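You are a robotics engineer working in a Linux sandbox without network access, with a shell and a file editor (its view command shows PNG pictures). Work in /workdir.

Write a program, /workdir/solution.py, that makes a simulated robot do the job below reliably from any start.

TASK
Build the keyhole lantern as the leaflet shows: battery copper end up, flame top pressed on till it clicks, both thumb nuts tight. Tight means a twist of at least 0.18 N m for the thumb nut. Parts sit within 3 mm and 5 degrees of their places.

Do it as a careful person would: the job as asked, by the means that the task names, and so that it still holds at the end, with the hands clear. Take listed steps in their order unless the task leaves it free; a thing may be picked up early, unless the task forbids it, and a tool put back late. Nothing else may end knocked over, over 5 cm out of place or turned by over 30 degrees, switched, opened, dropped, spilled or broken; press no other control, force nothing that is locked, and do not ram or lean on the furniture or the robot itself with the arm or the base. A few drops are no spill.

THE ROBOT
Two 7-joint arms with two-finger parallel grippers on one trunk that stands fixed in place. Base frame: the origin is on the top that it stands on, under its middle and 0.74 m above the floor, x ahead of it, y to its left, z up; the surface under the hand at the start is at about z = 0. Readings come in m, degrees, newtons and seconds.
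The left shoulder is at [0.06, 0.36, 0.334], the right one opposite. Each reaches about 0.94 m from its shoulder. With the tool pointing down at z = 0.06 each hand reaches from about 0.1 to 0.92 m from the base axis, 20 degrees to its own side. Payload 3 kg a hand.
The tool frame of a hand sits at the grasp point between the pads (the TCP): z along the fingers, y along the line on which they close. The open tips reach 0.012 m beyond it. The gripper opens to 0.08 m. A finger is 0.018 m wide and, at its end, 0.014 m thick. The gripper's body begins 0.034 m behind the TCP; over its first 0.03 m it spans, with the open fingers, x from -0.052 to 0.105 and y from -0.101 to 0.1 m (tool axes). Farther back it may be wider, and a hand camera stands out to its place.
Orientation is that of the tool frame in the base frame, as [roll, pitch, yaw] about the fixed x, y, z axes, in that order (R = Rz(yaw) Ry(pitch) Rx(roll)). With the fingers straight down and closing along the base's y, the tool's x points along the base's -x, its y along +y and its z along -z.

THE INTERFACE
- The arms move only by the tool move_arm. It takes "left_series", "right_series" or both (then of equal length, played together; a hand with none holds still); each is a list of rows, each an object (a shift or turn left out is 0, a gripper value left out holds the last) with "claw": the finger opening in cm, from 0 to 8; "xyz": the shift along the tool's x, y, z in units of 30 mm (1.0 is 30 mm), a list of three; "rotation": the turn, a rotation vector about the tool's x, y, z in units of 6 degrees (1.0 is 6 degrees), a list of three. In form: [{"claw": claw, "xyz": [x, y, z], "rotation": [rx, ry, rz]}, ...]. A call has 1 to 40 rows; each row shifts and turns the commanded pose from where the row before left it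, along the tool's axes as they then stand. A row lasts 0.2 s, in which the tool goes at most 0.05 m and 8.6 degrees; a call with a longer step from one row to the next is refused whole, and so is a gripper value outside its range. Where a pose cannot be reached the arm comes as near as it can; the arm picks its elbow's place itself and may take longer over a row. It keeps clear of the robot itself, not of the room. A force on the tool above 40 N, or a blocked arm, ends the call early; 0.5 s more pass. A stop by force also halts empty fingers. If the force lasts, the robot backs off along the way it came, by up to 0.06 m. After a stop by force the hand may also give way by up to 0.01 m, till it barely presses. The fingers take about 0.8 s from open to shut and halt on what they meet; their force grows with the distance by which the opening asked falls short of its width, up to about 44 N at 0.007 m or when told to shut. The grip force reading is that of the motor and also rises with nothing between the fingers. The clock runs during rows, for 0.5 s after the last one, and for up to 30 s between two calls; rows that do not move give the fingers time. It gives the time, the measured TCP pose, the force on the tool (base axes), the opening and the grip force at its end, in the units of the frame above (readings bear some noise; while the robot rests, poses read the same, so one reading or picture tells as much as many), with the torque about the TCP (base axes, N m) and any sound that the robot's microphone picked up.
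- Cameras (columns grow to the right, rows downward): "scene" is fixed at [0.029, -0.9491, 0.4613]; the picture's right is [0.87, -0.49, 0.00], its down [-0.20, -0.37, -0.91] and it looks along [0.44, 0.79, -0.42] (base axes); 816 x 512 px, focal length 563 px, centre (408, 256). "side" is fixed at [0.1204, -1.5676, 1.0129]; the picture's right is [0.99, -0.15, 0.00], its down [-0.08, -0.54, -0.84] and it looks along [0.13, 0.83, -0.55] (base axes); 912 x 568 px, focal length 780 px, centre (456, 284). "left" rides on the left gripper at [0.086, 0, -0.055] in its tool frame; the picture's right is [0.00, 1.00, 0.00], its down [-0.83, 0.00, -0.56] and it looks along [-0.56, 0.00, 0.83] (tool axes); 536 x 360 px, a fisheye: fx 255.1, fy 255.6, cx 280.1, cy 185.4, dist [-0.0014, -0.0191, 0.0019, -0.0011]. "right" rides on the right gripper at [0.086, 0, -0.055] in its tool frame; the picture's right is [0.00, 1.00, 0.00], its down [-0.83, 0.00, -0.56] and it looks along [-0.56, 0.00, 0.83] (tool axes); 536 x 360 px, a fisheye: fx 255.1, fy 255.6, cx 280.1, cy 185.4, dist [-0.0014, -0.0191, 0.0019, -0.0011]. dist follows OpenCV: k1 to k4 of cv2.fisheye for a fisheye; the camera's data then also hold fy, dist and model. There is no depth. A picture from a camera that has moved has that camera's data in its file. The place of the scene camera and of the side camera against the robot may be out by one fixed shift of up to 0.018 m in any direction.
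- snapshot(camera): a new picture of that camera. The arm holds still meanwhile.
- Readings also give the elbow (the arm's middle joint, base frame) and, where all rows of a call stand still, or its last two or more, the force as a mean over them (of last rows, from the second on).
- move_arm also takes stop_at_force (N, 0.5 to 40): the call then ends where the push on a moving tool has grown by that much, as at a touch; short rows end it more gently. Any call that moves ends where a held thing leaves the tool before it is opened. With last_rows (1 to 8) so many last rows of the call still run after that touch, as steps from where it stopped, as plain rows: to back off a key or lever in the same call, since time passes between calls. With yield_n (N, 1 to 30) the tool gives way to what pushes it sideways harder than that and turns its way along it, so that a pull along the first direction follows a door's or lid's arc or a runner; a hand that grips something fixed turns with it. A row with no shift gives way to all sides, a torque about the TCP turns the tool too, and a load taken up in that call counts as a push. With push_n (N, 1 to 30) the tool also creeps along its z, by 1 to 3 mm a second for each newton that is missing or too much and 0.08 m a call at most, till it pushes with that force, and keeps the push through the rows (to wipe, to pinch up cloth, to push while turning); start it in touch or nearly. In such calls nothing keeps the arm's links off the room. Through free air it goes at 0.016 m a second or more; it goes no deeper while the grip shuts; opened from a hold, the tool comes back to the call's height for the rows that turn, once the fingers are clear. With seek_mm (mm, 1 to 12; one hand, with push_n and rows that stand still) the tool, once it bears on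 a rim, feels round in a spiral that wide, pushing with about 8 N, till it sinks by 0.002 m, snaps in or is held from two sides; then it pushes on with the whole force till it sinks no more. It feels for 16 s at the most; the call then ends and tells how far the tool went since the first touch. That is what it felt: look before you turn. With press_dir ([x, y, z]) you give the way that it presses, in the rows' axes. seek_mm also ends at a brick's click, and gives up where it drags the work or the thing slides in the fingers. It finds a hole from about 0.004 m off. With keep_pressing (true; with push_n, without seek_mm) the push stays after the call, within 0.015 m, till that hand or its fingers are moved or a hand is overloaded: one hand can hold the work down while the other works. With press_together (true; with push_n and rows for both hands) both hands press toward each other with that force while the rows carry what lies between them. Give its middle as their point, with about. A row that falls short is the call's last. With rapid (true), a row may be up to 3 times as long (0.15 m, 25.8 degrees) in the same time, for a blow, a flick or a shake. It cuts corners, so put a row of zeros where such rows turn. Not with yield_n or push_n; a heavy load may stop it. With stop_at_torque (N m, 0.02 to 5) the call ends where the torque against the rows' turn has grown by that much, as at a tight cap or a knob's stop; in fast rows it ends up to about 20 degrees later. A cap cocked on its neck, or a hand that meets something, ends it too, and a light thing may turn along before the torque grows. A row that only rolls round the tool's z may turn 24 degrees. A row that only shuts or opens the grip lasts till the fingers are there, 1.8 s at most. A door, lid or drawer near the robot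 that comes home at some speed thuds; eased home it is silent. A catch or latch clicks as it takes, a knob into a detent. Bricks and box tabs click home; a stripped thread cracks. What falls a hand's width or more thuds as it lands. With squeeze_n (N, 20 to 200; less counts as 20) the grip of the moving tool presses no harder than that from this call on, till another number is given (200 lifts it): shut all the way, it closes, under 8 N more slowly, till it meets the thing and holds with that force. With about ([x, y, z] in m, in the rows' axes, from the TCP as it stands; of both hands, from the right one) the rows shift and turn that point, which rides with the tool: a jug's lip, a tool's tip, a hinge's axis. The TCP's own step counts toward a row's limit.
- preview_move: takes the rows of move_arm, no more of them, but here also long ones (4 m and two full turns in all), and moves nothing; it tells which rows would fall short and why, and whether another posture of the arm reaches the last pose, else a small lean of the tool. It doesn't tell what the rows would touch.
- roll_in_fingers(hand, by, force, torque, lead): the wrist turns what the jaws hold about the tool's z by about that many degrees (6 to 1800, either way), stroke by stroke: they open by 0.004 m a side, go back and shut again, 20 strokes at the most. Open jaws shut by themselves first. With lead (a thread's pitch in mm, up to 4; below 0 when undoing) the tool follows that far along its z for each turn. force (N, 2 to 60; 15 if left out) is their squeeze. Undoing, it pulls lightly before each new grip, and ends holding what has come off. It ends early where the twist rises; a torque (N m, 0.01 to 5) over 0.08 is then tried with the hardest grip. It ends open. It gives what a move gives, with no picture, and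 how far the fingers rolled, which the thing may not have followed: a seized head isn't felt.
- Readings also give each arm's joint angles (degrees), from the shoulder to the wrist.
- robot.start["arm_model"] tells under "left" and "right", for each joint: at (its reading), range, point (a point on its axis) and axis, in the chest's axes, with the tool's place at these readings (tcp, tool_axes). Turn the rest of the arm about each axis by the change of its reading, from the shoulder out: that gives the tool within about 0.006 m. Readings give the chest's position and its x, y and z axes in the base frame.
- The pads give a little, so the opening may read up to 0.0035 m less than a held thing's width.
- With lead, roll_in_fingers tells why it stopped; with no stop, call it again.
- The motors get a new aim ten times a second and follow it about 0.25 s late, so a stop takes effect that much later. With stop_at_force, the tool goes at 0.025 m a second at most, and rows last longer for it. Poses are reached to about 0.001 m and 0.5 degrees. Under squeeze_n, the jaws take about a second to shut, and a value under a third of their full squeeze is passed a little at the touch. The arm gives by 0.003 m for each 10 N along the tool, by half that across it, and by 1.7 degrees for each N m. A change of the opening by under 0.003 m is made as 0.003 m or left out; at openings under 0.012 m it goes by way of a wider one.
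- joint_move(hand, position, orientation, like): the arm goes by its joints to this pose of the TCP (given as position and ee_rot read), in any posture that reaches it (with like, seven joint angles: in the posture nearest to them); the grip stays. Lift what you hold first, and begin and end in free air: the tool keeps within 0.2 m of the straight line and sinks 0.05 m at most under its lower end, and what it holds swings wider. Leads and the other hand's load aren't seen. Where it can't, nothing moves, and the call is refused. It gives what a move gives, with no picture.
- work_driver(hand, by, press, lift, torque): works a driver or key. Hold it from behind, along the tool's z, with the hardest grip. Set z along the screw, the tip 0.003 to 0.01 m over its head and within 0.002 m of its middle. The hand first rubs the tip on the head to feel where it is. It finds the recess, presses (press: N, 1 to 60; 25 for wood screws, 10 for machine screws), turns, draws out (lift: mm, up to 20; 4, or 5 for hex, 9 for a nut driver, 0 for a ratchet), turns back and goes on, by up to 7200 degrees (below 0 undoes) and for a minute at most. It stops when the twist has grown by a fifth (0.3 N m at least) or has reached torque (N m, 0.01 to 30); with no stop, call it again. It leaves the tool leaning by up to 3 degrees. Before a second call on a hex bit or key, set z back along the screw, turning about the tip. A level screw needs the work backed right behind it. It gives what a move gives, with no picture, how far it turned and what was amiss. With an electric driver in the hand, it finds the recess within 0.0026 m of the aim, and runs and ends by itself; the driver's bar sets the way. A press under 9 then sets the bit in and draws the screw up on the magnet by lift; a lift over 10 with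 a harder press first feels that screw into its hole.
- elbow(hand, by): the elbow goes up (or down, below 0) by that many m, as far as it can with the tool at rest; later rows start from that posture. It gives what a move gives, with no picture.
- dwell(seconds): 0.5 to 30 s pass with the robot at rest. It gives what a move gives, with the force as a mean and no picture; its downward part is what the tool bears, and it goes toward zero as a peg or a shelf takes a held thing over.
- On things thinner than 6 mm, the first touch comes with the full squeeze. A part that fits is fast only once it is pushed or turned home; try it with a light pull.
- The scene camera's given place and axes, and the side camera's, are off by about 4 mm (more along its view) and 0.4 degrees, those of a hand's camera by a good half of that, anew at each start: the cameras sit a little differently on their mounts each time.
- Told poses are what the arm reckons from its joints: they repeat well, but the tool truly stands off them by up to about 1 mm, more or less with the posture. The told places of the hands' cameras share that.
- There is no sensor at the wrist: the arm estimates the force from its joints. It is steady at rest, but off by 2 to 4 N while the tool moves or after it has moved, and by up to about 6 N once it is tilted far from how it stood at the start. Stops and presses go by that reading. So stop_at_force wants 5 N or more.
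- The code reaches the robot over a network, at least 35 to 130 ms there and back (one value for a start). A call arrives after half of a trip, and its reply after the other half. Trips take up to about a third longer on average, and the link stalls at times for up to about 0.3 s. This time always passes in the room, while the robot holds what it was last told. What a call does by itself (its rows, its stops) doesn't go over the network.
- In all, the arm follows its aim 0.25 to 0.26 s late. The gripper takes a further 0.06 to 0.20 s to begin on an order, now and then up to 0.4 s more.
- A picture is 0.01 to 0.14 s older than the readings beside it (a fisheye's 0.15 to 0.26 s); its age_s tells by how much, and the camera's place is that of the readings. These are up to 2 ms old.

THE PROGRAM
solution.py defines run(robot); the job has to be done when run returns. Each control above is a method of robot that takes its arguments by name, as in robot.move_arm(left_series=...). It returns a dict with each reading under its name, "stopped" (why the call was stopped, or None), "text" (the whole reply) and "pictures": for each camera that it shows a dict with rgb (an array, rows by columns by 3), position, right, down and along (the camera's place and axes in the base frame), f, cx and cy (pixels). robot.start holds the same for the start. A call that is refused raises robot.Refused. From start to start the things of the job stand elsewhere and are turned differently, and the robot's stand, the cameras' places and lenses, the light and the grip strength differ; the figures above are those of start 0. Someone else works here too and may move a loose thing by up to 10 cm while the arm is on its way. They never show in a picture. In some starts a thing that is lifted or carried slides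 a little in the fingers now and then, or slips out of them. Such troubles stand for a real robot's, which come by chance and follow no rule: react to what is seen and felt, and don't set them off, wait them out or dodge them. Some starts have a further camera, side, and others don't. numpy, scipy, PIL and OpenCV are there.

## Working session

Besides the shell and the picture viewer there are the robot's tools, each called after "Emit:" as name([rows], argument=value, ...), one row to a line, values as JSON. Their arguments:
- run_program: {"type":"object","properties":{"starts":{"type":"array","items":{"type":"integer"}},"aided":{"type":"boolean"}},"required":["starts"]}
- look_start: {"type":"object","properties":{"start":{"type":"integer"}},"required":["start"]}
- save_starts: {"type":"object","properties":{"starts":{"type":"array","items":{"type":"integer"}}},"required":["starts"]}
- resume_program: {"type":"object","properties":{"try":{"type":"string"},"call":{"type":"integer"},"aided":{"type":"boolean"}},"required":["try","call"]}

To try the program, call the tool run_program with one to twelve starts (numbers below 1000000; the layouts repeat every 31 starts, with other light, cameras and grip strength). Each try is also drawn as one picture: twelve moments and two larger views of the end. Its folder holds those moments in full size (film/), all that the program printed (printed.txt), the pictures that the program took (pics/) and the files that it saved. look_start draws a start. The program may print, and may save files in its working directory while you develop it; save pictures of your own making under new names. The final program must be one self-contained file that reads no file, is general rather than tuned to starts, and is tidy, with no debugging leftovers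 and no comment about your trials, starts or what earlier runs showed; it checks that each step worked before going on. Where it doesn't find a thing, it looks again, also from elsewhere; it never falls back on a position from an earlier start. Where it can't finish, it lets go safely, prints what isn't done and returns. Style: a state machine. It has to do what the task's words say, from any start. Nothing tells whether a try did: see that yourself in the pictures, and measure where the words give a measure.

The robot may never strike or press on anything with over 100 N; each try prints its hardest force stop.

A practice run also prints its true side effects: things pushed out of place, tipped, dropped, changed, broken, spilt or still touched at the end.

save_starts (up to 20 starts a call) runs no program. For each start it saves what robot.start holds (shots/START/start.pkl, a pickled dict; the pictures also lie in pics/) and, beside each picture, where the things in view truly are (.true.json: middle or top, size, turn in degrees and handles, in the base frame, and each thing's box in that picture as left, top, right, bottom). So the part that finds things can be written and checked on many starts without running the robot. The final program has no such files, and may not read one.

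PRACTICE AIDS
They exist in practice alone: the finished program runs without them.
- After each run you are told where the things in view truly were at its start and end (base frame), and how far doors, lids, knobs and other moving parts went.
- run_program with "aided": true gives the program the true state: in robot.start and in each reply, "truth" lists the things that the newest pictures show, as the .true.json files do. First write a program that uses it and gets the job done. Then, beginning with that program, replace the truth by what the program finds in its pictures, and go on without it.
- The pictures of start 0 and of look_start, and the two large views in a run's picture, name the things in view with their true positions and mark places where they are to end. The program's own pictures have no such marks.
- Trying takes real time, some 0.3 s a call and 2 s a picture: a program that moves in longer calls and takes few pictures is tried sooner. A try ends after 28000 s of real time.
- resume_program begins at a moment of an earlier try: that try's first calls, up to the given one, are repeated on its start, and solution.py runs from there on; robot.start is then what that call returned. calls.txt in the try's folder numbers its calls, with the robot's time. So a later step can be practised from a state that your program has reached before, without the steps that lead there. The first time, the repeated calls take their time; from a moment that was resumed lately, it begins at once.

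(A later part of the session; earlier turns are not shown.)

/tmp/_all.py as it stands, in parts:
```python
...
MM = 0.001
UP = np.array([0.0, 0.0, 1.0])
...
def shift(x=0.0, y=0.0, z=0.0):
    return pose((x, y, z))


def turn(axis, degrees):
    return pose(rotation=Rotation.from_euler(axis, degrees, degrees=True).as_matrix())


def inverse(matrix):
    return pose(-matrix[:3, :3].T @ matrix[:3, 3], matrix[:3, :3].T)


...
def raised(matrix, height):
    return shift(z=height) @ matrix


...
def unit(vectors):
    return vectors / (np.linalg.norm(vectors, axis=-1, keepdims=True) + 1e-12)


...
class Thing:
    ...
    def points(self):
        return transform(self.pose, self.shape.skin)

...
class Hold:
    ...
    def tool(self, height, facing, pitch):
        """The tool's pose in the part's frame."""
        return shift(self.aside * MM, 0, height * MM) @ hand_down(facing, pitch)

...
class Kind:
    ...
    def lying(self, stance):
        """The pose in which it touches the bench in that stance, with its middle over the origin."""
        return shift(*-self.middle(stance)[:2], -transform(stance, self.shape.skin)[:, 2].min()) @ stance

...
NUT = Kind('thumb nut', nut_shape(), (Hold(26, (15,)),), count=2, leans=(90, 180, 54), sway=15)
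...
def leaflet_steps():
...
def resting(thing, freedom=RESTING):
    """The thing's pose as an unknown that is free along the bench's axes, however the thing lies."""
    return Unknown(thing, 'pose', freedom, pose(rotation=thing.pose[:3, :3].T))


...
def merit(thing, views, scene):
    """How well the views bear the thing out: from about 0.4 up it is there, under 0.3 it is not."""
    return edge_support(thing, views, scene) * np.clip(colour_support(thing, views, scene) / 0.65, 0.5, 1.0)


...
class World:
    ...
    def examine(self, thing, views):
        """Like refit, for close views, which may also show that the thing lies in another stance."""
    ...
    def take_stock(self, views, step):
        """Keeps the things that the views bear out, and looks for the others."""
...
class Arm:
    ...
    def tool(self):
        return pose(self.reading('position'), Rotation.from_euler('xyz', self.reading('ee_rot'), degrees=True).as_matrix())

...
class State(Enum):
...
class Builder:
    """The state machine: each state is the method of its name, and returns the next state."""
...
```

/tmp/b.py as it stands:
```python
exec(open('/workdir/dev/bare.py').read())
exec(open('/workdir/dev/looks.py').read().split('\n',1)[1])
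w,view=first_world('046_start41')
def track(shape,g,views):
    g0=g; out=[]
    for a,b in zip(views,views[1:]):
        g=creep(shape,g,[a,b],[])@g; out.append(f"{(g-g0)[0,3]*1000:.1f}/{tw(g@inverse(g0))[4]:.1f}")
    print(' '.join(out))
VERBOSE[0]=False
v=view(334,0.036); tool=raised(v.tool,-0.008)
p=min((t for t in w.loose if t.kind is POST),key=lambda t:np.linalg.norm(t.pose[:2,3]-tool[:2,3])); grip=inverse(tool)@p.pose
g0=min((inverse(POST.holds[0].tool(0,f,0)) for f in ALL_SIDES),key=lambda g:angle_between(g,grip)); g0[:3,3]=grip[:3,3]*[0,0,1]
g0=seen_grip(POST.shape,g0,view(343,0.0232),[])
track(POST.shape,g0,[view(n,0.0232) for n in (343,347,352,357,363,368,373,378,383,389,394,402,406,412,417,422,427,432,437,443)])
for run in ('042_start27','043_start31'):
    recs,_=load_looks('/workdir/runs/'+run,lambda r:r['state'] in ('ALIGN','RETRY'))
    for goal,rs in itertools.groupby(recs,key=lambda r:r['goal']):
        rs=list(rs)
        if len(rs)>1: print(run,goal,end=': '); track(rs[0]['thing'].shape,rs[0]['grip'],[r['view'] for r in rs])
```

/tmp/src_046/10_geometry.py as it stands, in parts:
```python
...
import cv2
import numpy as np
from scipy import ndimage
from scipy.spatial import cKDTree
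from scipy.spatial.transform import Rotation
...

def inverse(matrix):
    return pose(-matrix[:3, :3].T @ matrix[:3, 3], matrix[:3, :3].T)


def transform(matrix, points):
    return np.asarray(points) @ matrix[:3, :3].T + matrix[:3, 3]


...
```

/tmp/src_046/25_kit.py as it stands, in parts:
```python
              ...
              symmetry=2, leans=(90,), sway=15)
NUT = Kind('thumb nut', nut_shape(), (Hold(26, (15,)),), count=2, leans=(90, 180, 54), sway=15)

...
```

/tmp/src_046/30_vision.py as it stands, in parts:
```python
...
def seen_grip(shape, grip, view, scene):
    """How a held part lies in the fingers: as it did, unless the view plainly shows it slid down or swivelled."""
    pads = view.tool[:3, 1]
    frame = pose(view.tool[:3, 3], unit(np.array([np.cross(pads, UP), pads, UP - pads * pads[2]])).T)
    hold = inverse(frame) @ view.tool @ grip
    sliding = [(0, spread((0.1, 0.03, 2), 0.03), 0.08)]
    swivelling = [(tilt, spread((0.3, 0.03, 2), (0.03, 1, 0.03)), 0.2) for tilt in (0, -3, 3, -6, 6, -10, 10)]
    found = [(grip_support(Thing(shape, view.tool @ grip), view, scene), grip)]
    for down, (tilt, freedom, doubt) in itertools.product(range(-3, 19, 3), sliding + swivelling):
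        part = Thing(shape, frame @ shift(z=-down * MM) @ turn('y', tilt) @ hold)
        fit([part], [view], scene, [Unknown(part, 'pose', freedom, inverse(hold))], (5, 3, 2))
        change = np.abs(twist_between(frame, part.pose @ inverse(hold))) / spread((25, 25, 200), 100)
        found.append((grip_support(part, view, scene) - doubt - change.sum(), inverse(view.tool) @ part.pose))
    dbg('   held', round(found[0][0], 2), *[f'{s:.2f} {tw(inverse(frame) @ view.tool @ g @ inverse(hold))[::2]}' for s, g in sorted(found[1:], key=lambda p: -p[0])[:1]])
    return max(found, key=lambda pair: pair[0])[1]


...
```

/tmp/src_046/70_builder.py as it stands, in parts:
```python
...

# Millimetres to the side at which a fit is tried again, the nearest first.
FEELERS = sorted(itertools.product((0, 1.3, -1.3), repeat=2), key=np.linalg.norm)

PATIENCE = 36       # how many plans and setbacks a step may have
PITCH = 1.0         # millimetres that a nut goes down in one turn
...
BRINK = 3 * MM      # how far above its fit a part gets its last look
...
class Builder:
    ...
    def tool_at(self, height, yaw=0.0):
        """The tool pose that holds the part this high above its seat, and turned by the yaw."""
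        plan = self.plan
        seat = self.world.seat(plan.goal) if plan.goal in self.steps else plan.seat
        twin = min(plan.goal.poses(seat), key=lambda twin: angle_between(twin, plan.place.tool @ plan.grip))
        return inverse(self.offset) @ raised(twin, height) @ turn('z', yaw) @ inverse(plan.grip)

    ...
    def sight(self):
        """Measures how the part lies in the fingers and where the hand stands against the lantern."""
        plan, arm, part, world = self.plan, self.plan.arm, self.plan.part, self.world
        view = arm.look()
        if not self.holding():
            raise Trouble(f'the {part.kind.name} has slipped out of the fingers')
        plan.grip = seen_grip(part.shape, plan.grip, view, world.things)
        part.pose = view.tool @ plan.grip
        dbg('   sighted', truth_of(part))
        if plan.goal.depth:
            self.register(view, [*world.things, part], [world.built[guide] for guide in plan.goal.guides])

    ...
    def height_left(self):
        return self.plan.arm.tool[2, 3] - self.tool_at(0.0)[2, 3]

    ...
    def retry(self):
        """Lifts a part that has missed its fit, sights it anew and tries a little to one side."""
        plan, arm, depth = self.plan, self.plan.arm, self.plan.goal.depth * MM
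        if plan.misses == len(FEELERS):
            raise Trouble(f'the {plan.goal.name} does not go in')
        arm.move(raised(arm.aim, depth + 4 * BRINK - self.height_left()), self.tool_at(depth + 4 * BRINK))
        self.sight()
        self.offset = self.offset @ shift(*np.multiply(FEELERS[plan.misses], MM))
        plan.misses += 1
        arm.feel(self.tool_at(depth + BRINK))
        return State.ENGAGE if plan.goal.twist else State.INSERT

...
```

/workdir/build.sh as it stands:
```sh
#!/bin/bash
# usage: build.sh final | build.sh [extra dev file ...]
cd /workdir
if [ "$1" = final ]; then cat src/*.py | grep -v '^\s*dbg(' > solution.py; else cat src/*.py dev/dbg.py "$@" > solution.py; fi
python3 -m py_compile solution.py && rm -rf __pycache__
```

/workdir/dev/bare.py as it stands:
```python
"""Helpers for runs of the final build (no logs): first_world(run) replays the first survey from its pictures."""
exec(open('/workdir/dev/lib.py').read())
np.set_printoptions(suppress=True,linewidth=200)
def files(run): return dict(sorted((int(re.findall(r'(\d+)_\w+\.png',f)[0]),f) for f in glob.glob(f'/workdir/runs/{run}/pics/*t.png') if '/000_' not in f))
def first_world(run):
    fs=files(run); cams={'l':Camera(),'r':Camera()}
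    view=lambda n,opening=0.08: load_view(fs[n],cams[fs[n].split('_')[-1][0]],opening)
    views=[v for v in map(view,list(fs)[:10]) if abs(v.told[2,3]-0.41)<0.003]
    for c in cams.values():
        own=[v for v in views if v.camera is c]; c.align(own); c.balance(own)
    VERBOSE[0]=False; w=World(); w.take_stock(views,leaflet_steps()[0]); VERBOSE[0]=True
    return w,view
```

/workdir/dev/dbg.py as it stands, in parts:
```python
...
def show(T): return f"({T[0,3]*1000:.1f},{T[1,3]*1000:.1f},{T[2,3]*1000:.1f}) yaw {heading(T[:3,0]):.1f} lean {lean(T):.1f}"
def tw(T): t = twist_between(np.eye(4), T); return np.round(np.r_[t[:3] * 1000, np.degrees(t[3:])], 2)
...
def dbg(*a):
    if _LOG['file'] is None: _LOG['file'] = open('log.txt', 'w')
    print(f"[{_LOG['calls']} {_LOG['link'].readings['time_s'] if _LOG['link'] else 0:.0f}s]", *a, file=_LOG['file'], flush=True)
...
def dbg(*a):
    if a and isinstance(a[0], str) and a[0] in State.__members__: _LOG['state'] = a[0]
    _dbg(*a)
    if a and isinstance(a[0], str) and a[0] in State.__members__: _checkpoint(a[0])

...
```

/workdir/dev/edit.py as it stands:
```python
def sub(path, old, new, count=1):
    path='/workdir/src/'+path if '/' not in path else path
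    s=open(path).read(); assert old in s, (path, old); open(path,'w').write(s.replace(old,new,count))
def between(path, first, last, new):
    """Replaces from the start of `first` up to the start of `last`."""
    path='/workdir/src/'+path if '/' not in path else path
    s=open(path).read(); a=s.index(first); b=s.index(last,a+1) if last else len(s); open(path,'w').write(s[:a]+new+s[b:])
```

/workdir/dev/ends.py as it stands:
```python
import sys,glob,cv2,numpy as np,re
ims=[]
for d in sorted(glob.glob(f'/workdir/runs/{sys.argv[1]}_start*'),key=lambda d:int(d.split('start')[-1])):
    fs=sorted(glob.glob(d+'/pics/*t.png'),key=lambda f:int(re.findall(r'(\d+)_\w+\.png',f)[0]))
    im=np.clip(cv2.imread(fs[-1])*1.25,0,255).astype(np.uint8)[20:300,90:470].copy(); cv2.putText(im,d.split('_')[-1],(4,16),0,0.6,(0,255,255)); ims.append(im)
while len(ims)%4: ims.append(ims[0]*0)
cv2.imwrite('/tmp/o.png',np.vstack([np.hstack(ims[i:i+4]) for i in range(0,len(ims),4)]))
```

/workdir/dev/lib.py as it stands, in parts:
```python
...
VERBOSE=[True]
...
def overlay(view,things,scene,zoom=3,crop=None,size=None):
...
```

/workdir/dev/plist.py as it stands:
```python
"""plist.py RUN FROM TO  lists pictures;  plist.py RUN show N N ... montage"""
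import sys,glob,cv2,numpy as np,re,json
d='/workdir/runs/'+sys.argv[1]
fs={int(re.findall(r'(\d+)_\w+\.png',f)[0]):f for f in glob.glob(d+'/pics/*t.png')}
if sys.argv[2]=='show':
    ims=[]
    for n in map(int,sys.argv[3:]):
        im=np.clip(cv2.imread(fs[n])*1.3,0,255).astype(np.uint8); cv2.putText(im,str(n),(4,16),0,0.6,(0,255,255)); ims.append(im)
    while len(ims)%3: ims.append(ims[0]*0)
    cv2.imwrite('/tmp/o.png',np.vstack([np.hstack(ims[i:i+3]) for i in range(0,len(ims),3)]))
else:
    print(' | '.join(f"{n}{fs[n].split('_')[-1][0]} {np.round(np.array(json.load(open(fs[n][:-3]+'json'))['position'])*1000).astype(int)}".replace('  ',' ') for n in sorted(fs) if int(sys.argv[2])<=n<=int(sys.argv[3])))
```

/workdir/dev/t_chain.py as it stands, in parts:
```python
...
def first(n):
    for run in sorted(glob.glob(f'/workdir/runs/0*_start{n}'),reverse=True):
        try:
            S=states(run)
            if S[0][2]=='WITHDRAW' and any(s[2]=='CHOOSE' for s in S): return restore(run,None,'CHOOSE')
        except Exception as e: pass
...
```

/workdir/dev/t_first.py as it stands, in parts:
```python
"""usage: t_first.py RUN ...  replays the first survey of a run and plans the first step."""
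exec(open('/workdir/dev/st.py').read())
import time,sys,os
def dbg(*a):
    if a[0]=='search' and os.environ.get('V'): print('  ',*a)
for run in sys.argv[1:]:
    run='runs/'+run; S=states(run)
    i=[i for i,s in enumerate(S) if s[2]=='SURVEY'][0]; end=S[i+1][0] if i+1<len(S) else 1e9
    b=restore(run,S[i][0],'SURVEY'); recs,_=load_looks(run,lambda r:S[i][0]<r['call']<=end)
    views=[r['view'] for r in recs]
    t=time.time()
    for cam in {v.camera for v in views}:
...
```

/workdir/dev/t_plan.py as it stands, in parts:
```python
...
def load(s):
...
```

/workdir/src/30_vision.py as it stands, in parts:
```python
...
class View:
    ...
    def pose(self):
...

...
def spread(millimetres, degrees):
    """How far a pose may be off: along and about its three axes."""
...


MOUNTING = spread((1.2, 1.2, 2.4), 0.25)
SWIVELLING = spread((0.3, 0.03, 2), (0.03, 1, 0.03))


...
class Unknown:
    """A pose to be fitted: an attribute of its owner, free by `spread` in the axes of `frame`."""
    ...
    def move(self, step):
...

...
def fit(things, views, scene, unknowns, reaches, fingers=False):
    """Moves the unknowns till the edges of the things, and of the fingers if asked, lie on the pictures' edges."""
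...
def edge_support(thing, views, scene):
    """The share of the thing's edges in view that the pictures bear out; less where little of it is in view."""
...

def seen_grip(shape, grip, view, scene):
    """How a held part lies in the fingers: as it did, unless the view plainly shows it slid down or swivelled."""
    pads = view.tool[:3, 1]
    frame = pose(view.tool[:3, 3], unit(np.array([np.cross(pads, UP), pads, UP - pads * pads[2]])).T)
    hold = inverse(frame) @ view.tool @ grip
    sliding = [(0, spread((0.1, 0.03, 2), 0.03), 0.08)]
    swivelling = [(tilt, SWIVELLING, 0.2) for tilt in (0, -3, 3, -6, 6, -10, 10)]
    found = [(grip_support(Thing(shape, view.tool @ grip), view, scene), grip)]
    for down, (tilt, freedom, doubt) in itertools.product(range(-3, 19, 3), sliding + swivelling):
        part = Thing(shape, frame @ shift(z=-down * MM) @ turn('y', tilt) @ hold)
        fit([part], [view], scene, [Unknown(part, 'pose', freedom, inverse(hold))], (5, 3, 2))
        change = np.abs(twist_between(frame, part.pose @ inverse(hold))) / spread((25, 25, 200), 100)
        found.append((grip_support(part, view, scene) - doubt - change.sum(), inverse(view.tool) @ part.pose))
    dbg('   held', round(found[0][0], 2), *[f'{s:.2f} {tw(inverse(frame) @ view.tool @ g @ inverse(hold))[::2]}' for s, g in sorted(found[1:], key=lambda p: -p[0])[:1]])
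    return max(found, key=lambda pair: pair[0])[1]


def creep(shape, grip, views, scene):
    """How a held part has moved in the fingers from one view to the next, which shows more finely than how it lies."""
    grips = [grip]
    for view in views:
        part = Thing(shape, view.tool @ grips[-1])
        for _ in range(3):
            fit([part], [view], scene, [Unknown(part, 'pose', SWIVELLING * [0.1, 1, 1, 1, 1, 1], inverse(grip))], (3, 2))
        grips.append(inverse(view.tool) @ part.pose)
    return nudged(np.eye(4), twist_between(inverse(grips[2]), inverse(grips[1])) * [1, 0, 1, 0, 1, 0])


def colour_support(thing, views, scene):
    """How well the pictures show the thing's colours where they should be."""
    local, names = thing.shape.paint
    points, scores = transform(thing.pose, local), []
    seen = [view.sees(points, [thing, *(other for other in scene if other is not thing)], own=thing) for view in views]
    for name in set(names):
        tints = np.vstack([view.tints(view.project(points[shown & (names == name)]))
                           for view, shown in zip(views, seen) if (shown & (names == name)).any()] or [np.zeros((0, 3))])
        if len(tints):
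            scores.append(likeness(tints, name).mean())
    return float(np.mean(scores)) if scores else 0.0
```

```bash
cd /workdir && python3 - <<'E'
exec(open('/workdir/dev/edit.py').read())
sub('30_vision.py','''    swivelling = [(tilt, SWIVELLING, 0.2) for''','''    swivelling = [(tilt, spread((0.3, 0.03, 2), (0.03, 1, 0.03)), 0.2) for''')
sub('30_vision.py','''SWIVELLING = spread((0.3, 0.03, 2), (0.03, 1, 0.03))
''','')
sub('30_vision.py','''def seen_grip(''','''def pad_frame(tool):
    """A frame between the pads, with its y across them and its z as upright as that allows."""
    pads = tool[:3, 1]
    return pose(tool[:3, 3], unit(np.array([np.cross(pads, UP), pads, UP - pads * pads[2]])).T)


def seen_grip(''')
sub('30_vision.py','''    pads = view.tool[:3, 1]
    frame = pose(view.tool[:3, 3], unit(np.array([np.cross(pads, UP), pads, UP - pads * pads[2]])).T)
''','''    frame = pad_frame(view.tool)
''')
between('30_vision.py','def creep(','def colour_support(','''def creep(shape, grip, views, scene):
    """How a held part has moved in the fingers between two views, which shows more finely than how it lies."""
    grips, freedom = [], spread((0.03, 0.03, 2), (0.03, 1, 0.03))
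    for view in views:
        part = Thing(shape, view.tool @ grip)
        fit([part], [view], scene, [Unknown(part, 'pose', freedom, inverse(part.pose) @ pad_frame(view.tool))], (3, 2, 2))
        grips.append(inverse(view.tool) @ part.pose)
    return grips[1] @ inverse(grips[0])


''')
E
python3 /tmp/b.py | awk 'NR==1 || /flame|tube|post 1|battery|dish/'
```

```text
Traceback (most recent call last):
  File "/tmp/b.py", line 14, in <module>
    track(POST.shape,g0,[view(n,0.0232) for n in (343,347,352,357,363,368,373,378,383,389,394,402,406,412,417,422,427,432,437,443)])
    ~~~~~^^^^^^^^^^^^^^^^^^^^^^^^^^^^^^^^^^^^^^^^^^^^^^^^^^^^^^^^^^^^^^^^^^^^^^^^^^^^^^^^^^^^^^^^^^^^^^^^^^^^^^^^^^^^^^^^^^^^^^^^^^^
  File "/tmp/b.py", line 7, in track
    g=creep(shape,g,[a,b],[])@g; out.append(f"{(g-g0)[0,3]*1000:.1f}/{tw(g@inverse(g0))[4]:.1f}")
                                                                      ~~^^^^^^^^^^^^^^^
  File "<string>", line 64, in tw
  File "/tmp/_all.py", line 60, in twist_between
    return np.concatenate([step[:3, 3], rotation_vector(step)])
                                        ~~~~~~~~~~~~~~~^^^^^^
  File "/tmp/_all.py", line 50, in rotation_vector
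    return Rotation.from_matrix(rotation[:3, :3]).as_rotvec()
           ~~~~~~~~~~~~~~~~~~~~^^^^^^^^^^^^^^^^^^
  File "scipy/spatial/transform/_rotation.pyx", line 1143, in scipy.spatial.transform._rotation.Rotation.from_matrix
ValueError: Non-positive determinant (left-handed or null coordinate frame) in rotation matrix 0: [[0. 0. 0.]
 [0. 0. 0.]
 [0. 0. 0.]].
```

```bash
cd /workdir && python3 - <<'E'
exec(open('/workdir/dev/edit.py').read())
between('10_geometry.py','def inverse(','def transform(','')
sub('10_geometry.py','import numpy as np\n','import numpy as np\nfrom numpy.linalg import inv as inverse\n')
E
python3 /tmp/b.py | awk 'NR==1 || /flame|tube|post 1|battery|dish/'
```

```text
0.3/0.1 -0.4/-0.2 -0.6/-0.3 -1.4/-0.6 -1.7/-0.8 -2.4/-1.1 -2.9/-1.3 -3.6/-1.6 -3.7/-1.6 -4.5/-2.0 -4.9/-2.2 -5.1/-2.3 -5.2/-2.3 -5.3/-2.4 -5.7/-2.5 -4.9/-2.2 -5.0/-2.2 -5.3/-2.4 -5.3/-2.4
042_start27 dish: -0.0/-0.0
042_start27 battery: 0.1/0.1
042_start27 flame top: -0.4/-1.2 -0.4/-1.3 -0.4/-1.3 -0.4/-1.3 -0.5/-1.6 -0.5/-1.6 -0.6/-1.8
042_start27 amber tube: 0.1/0.1 0.3/0.2 0.2/0.1
042_start27 post 1: 2.0/0.9
043_start31 dish: 0.1/-0.2 0.1/-0.1
043_start31 battery: 0.2/0.3
043_start31 flame top: -0.0/0.0
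043_start31 amber tube: 0.1/0.1 0.1/0.1 -0.1/-0.1 -0.1/-0.1 -0.2/-0.2
043_start31 post 1: 0.2/0.1
```

```bash
cd /workdir && python3 - <<'E'
exec(open('/workdir/dev/edit.py').read())
between('70_builder.py','# Millimetres to the side','PATIENCE =','''# Millimetres along and across the pads at which a fit is tried again: a honeycomb, the likeliest places first.
FEELERS = sorted(((1.3 * (i + j / 2), 1.13 * j) for i in range(-2, 3) for j in range(-2, 3)),
                 key=lambda place: np.hypot(place[0], 1.3 * place[1]))[:15]

''')
sub('70_builder.py','''        plan.grip = seen_grip(part.shape, plan.grip, view, world.things)
''','''        if plan.misses:
            plan.grip = creep(part.shape, plan.grip, [self.views[-1], view], world.things) @ plan.grip
            dbg('   crept', tw(creep(part.shape, plan.grip, [self.views[-1], view], world.things))[::2])
        plan.grip, self.views = seen_grip(part.shape, plan.grip, view, world.things), [view]
''')
sub('70_builder.py','''        arm.move(raised(arm.aim, depth + 4 * BRINK - self.height_left()), self.tool_at(depth + 4 * BRINK))
        self.sight()
        self.offset = self.offset @ shift(*np.multiply(FEELERS[plan.misses], MM))
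        plan.misses += 1
''','''        aside = pad_frame(arm.tool)[:2, :2] @ FEELERS[plan.misses] * MM
        plan.misses += 1
        arm.move(raised(arm.aim, depth + 4 * BRINK - self.height_left()), self.tool_at(depth + 4 * BRINK))
        self.sight()
        self.offset = self.offset @ shift(*aside)
''')
E
python3 dev/plist.py 046_start51 860 1420 | sed -E 's/[0-9]+[lr] \[[ 0-9-]+ 4(09|10|11)\] \|/s/g'
```

```text
861r [ 336 -173 135] | 873l [ 447 -156 149] | 877l [ 448 -156 106] | s s s s s s s s s s 928r [ 447 -444  67] | 935r [ 425 -286 167] | 939r [ 425 -286 125] | 947r [ 405 -433  43] | 954r [ 404 -448  65] | 961r [ 421 -344 166] | 965r [ 422 -345 124] | s s s s s s s s s s 1016r [ 448 -431  76] | 1022r [399 -26 196] | 1032l [ 399 -178 110] | s s s s s s s s 1072r [ 447 -430  76] | 1079l [383 522 100] | 1087r [ 403 -196 167] | 1093r [399 -30 196] | s s s s s s s s s s 1136r [ 448 -431  76] | 1142r [399 -30 194] | 1148r [ 409 -154 189] | s s s s s s s s s s 1193r [ 447 -432  75] | 1200r [ 419 -341 157] | 1207r [ 409 -287 168] | 1215r [ 409 -339 159] | 1219r [ 408 -349 112] | 1227r [ 408 -421  56] | 1233r [ 405 -433  82] | 1243l [ 421 -233 119] | 1247l [ 421 -232  77] | s s s s s s s s s s 1300l [ 337 -328 119] | 1304l [ 337 -328  78] | s s s s s s s s s s 1357l [ 337 -320 119] | 1361l [ 338 -320  77] | 1369l [268 136 268] | 1373l [267 135 256] | 1379l [338 117 247] | 1383l [338 117 246]
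```

```bash
cd /workdir && python3 dev/plist.py 046_start51 show 928 954 965 1016 1193 1200
```

```text
(no output)
```

View /tmp/o.png

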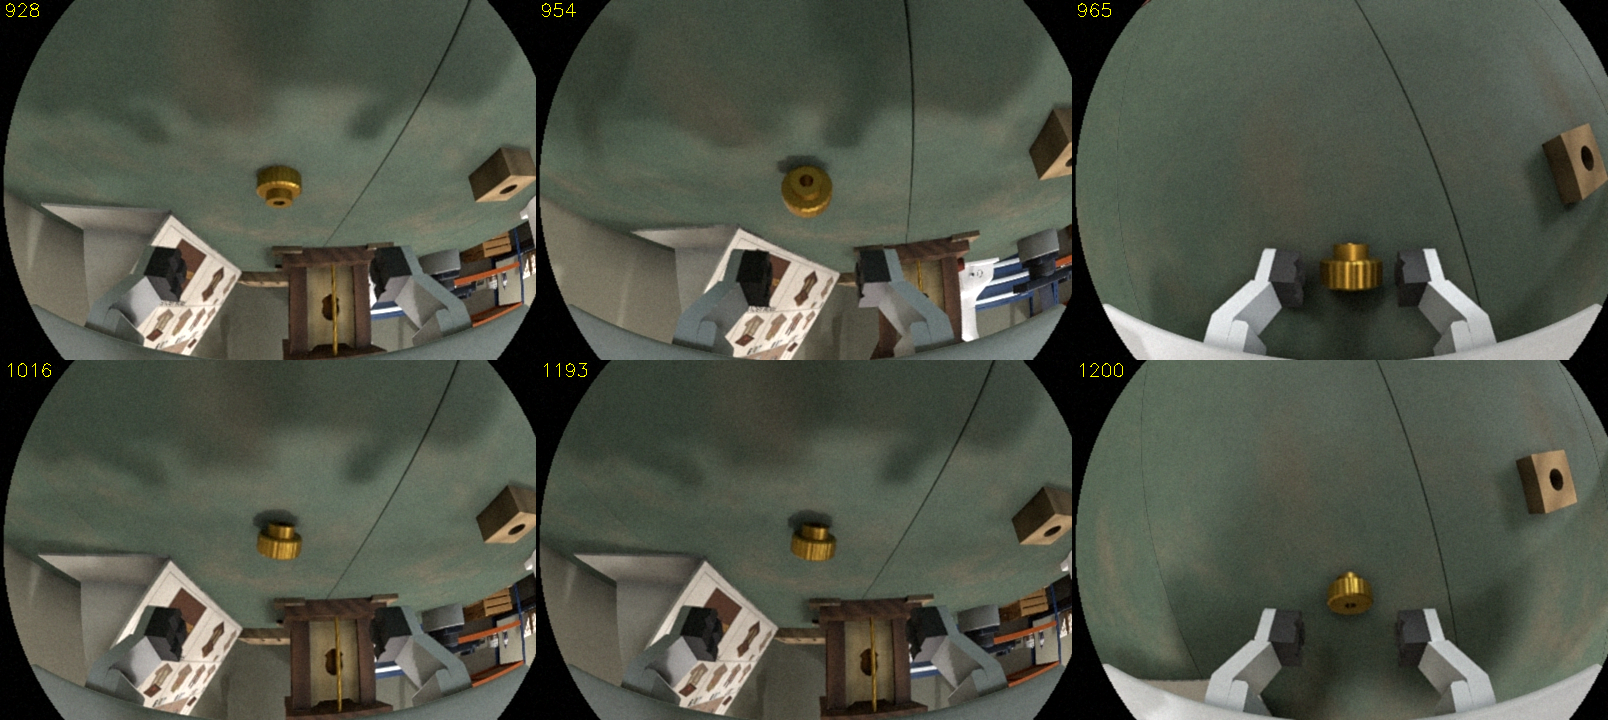

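```bash
cd /workdir && cat > /tmp/c.py <<'E'
exec(open('/workdir/dev/bare.py').read())
import pickle
run='046_start51'; w,view=first_world(run); fs=list(files(run)); steps=leaflet_steps()
w.built={s:Thing(s.kind.shape,w.base.pose@s.seat,s.kind) for s in steps[:-1]}
w.loose=[t for t in w.loose if not t.kind.holds]; keep=list(w.loose); ims=[]
for a,b in ((965,1016),(1032,1072),(1093,1136),(1148,1193)):
    VERBOSE[0]=False; w.loose=list(keep); w.take_stock([view(n) for n in fs if a<n<b],steps[-1]); VERBOSE[0]=True
    print(b,[show(t.pose) for t in w.hunches[NUT]][:1],[show(t.pose) for t in w.loose if t.kind is NUT])
    p=w.hunches[NUT][0]; v=view(b); s=w.examine(p,[v]); print('  =>',round(s,2),show(p.pose),edge_support(p,[v],w.things),colour_support(p,[v],w.things))
    ims.append(overlay(v,[p],[],crop=15,size=400))
h=max(i.shape[0] for i in ims)
cv2.imwrite('/tmp/o.png',np.clip(np.hstack([np.pad(i,((0,h-i.shape[0]),(0,0),(0,0))) for i in ims])*1.6,0,255).astype(np.uint8))
E
python3 /tmp/c.py
```

```text
1016 ['(420.0,-306.5,6.0) yaw 72.92 lean 54.00'] ['(420.0,-306.5,6.0) yaw 72.92 lean 54.00']
   leaning 0.3 0.33 (424.3,-311.5,6.0) yaw 75.27 lean 54.00
   leaning 0.3 0.36 (421.8,-306.9,5.6) yaw 72.89 lean 54.36
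  => 0.3 (420.8,-307.3,5.9) yaw 73.48 lean 54.00 0.30285869876069216 0.8490283489227295
1072 ['(422.2,-306.2,6.2) yaw 85.07 lean 54.00'] ['(422.2,-306.2,6.2) yaw 85.07 lean 54.00']
   leaning 0.32 0.36 (423.5,-311.2,6.1) yaw 84.79 lean 54.00
   leaning 0.32 0.47 (423.0,-306.7,4.9) yaw 85.26 lean 47.27
  => 0.32 (422.6,-306.8,6.0) yaw 84.97 lean 54.00 0.32371658573560985 0.8635745048522949
1136 ['(424.5,-305.8,6.1) yaw 93.98 lean 54.00'] ['(424.5,-305.8,6.1) yaw 93.98 lean 54.00']
   leaning 0.34 0.33 (423.6,-305.8,6.1) yaw 92.82 lean 54.00
   leaning 0.34 0.36 (423.7,-305.8,5.8) yaw 93.70 lean 52.05
  => 0.34 (423.7,-305.7,6.0) yaw 93.58 lean 54.00 0.33551026459738864 0.9256353974342346
1193 ['(420.0,-306.6,5.9) yaw 73.10 lean 54.00'] ['(420.0,-306.6,5.9) yaw 73.10 lean 54.00']
   leaning 0.29 0.3 (424.1,-311.3,5.9) yaw 74.06 lean 54.00
   leaning 0.29 0.33 (421.1,-306.1,5.8) yaw 73.22 lean 47.75
  => 0.29 (421.2,-306.9,5.9) yaw 73.45 lean 54.00 0.28815363133148886 0.8095983862876892
```

View /tmp/o.png

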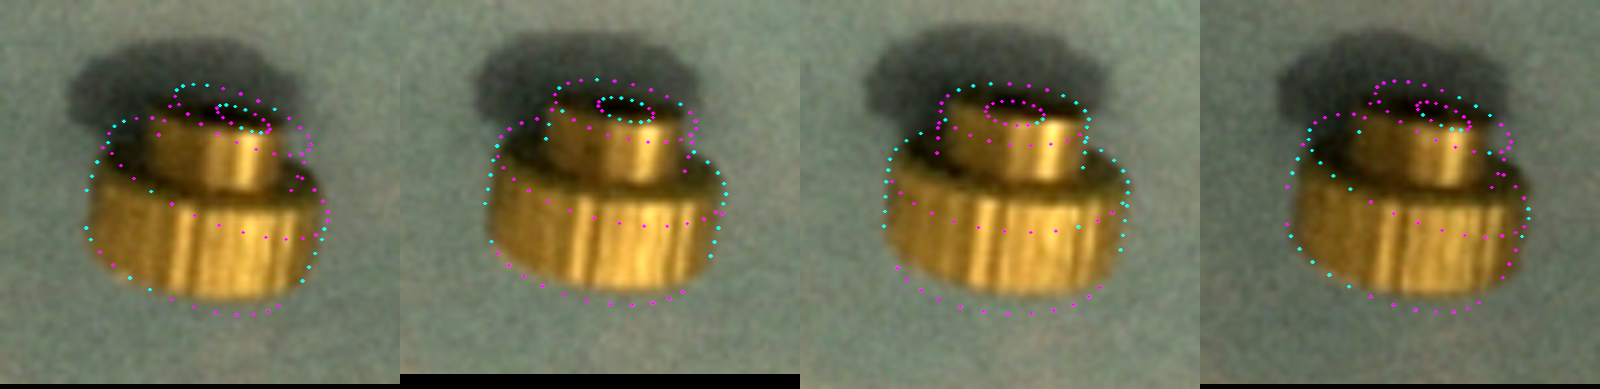

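```bash
cd /workdir && cat > /tmp/d.py <<'E'
exec(open('/workdir/dev/bare.py').read())
run='046_start51'; w,view=first_world(run)
vs=[view(1016),view(1200,0.038),view(1215,0.038)]; out=[]
for L,yaw in itertools.product((38,42,46,50,54),(75,85,95)):
    t=Thing(NUT.shape,shift(0.423,-0.298)@turn('z',yaw)@NUT.lying(turn('y',L)),NUT)
    fit([t],vs,[],[resting(t,spread((5,5,1),(3,3,10))),*[Unknown(v,'drift',spread(0.4,0.05)) for v in vs]],(8,4,2,2)); out.append((merit(t,vs,[]),show(t.pose),t.points()[:,2].min()))
    for v in vs: v.drift=np.eye(4)
print(*sorted(out)[::-1][:4],sep='\n')
E
python3 /tmp/d.py; grep -h -E "(inspected|located).*tilt (4|5|6)[0-9]" runs/0*/log.txt | cut -c1-200 | head -12;  grep -E "inspected.*lean 54" runs/0*/log.txt | cut -c1-140 | awk '$4>0.25' | head
```

```text
(np.float64(0.6652397987469887), '(423.1,-305.0,4.0) yaw 88.45 lean 44.61', np.float64(-0.001376295072818591))
(np.float64(0.6650275538768144), '(423.0,-305.0,4.0) yaw 86.74 lean 44.46', np.float64(-0.0013524836823978611))
(np.float64(0.6632909207453684), '(423.0,-305.1,4.1) yaw 86.64 lean 44.91', np.float64(-0.0012615143602183665))
(np.float64(0.6622957549486966), '(423.1,-305.0,4.0) yaw 89.75 lean 44.62', np.float64(-0.0013788933626184968))
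runs/040_start14/log.txt:[113 215s]    inspected 0.43 (443.5,-39.8,6.2) yaw 177.2 lean 54.0 TRUE-est [ 239.  -815.5    2. ] yaw -247.2 tilt 
runs/040_start14/log.txt:[189 362s]    inspected 0.45 (444.0,-39.8,6.2) yaw 176.7 lean 54.0 TRUE-est [ 238.5 -815.6    2. ] yaw -246.7 tilt 
runs/040_start14/log.txt:[279 542s]    inspected 0.43 (443.9,-39.8,6.2) yaw 176.9 lean 54.0 TRUE-est [ 238.7 -815.5    2. ] yaw -246.9 tilt 
```

```bash
cd /workdir && sed -i 's/leans=(90, 180, 54)/leans=(90, 180, 45)/' src/25_kit.py && python3 /tmp/c.py
```

```text
1016 ['(420.9,-304.6,5.3) yaw 74.66 lean 45.00'] ['(420.9,-304.6,5.3) yaw 74.66 lean 45.00']
   leaning 0.39 0.39 (421.6,-305.2,5.3) yaw 75.80 lean 45.00
   leaning 0.39 0.5 (422.6,-305.6,4.4) yaw 75.03 lean 44.97
   stance 9 18 (423.8,-307.7,5.3) yaw 89.16 lean 45.00
  => 0.5 (423.8,-307.7,5.3) yaw 89.16 lean 45.00 0.49725517100116234 0.8016121983528137
1072 ['(423.6,-305.0,5.3) yaw 93.73 lean 45.00'] ['(423.6,-305.0,5.3) yaw 93.73 lean 45.00']
   leaning 0.51 0.5 (423.6,-307.0,5.2) yaw 91.54 lean 45.00
   leaning 0.51 0.6 (423.1,-305.2,4.2) yaw 93.94 lean 44.85
  => 0.51 (423.6,-306.1,4.8) yaw 92.31 lean 45.00 0.5114951970678114 0.8206347823143005
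1136 ['(424.3,-304.6,5.3) yaw 93.88 lean 45.00'] ['(424.3,-304.6,5.3) yaw 93.88 lean 45.00']
   leaning 0.49 0.5 (423.3,-307.7,5.3) yaw 91.21 lean 45.00
   leaning 0.49 0.58 (423.2,-305.7,4.3) yaw 93.63 lean 44.67
  => 0.49 (423.5,-306.6,4.8) yaw 92.84 lean 45.00 0.4915618536639314 0.8338342905044556
1193 ['(421.0,-304.6,5.3) yaw 75.53 lean 45.00'] ['(421.0,-304.6,5.3) yaw 75.53 lean 45.00']
   leaning 0.38 0.38 (421.4,-305.3,5.2) yaw 75.82 lean 45.00
   leaning 0.38 0.56 (422.6,-305.4,4.2) yaw 76.23 lean 44.67
  => 0.56 (422.6,-305.4,4.2) yaw 76.23 lean 44.67 0.5598992500049925 0.8077864050865173
```

```bash
cd /workdir && for r in "046_start46 640 960" "046_start36 640 1040"; do python3 dev/plist.py $r | sed -E 's/[0-9]+[lr] \[[ 0-9-]+ 4(09|10|11)\] \|/s/g'; echo; done
```

```text
643l [ 344 -170 100] | 651l [295 44 282] | 660l [220 44 288] | 669r [ 499 -380 152] | 673r [ 500 -382 111] | s s s s s s s s s s 720r [ 498 -381 153] | 724r [ 499 -382 111] | s s s s s s s s s s 770r [ 433 -470 153] | 778r [ 516 -427 171] | s s s s s s s s s s 826r [ 477 -494  91] | 833r [ 612 -400 172] | 837r [ 611 -402 130] | 845r [ 470 -496  56] | 852r [ 455 -502  78] | s s s s s s s s s s 895r [ 518 -346 154] | 899r [ 519 -346 111] | 907r [300 -42 304] | 911r [301 -42 291] | 917r [300 -42 310] | 924r [ 302 -198 119] | 928r [ 302 -197  77] | 936r [ 300 -119 271] | 940r [ 301 -120 258] | 946r [235 -90 249] | 950r [235 -90 249]

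642r [379 48 333] | 649r [379 48 270] | 656r [398 136 228] | 660r [398 136 187] | s s s s s s s s s s 712l [457 302 228] | 717l [456 301 186] | 725l [246 80 342] | 729l [246 80 332] | 735l [245 80 242] | 746r [404 135 230] | 750r [401 134 188] | 760r [384 -46 342] | 764r [383 -47 332] | 770r [384 -46 269] | 781l [ 340 -222 142] | 785l [ 340 -222 100] | 794l [292 -4 283] | 802l [218 -7 288] | 811r [ 495 -481 153] | 815r [ 494 -481 111] | s s s s s s s s s s 862r [ 471 -431  90] | 869r [ 608 -439  90] | 873r [ 608 -438  48] | 882r [ 580 -448 154] | 888r [ 559 -464 167] | s s s s s s s s s s 932r [ 502 -359 153] | 936r [ 501 -360 111] | 944r [300 -90 302] | 948r [300 -91 290] | 954r [300 -90 310] | 965l [ 306 -158 130] | 969l [ 305 -158  88] | 978l [296 -3 280] | 982l [296 -3 268] | 988l [358 -28 259] | 992l [358 -28 258] | 1038l [232 -29 289]
```

```bash
cd /workdir && python3 dev/plist.py 046_start46 show 770 778 826 845 852 895; cp /tmp/o.png /tmp/o1.png; python3 dev/plist.py 046_start36 show 873 882 888; python3 -c "
import cv2,numpy as np
cv2.imwrite('/tmp/o.png',cv2.resize(np.vstack([cv2.imread('/tmp/o1.png'),cv2.imread('/tmp/o.png')]),None,fx=0.85,fy=0.85,interpolation=cv2.INTER_AREA))"
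```

```text
(no output)
```

View /tmp/o.png

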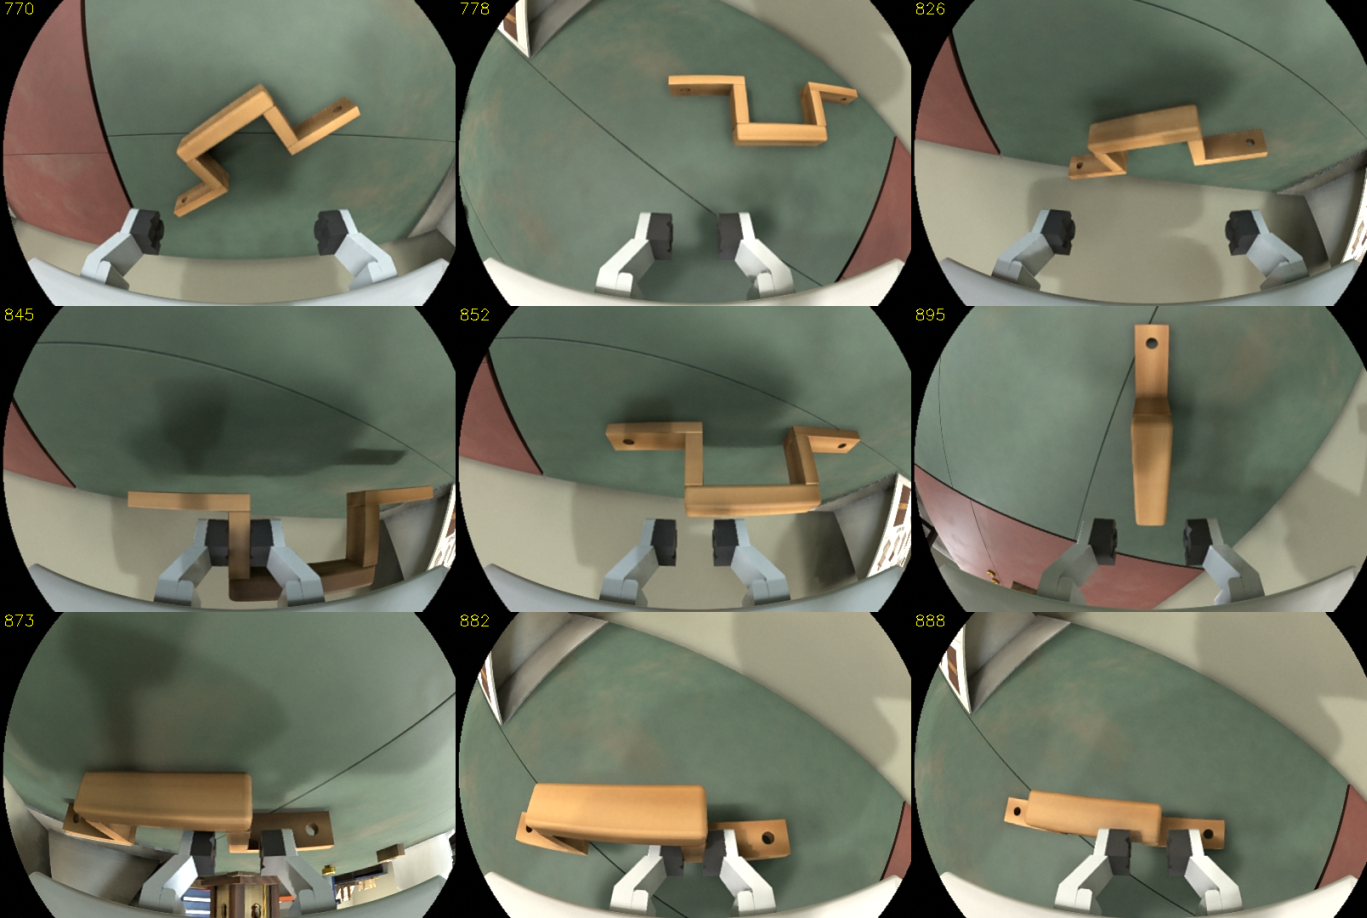

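```bash
cd /workdir && cat > dev/x_bias.py <<'E'

def run(robot):
    import os
    b = Builder(robot)
    if any(np.abs(np.array(robot.start['left_position']) - p).max() < 0.003 for p in _BIASED):
        dbg('BIASED'); print('(aiming error added on purpose)')
        sight = Builder.sight
        def biased(self):
            sight(self)
            if self.plan.goal in self.steps and self.state is not State.TUG and self.attempts[self.plan.goal] < 3:
                a = 2.4 * self.steps.index(self.plan.goal) + 1000 * robot.start['left_position'][0]
                self.offset = self.offset @ shift(1.9 * MM * np.cos(a), 1.9 * MM * np.sin(a))
        Builder.sight = biased
    b.run()
E
cat dev/mk.py; python3 - <<'E'
import pickle
for s in (10,11): print(pickle.load(open(f'/workdir/shots/{s}/start.pkl','rb'))['left_position'])
E
(timeout 500 python3 dev/t_first.py 043_start31; timeout 300 python3 dev/t_chain.py 1 16) 2>&1 | tail -4 | cut -c1-200
```

```text
"""usage: mk.py harness.py 'START: expr' ... builds a solution that runs expr (with robot) at that start (<31)."""
import sys,pickle,subprocess
out=open(sys.argv[1]).read()+'\ndef run(robot):\n    here = np.array(robot.start["left_position"])\n'
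for a in sys.argv[2:]:
    s,e=a.split(':',1); p=pickle.load(open(f'/workdir/shots/{int(s)}/start.pkl','rb'))['left_position']
    out+=f'    if np.abs(here - {list(map(float,p))}).max() < 0.002: return {e.strip()}\n'
open('/tmp/_h.py','w').write(out); subprocess.run(['bash','/workdir/build.sh','/tmp/_h.py'])
[0.5725, 0.3617, 0.3148]
[0.4662, 0.2349, 0.3049]
runs/043_start31 23 [] 22 {}
battery 4.06825977023178
16 43 handle* r 1/2
```

Emit:
save_starts(starts=[103,104])

```text
shots/103: start.pkl, pics/000_scene.true.json, pics/000_right.true.json, pics/000_left.true.json, pics/000_side.true.json
shots/104: start.pkl, pics/000_scene.true.json, pics/000_right.true.json, pics/000_left.true.json, pics/000_side.true.json
```

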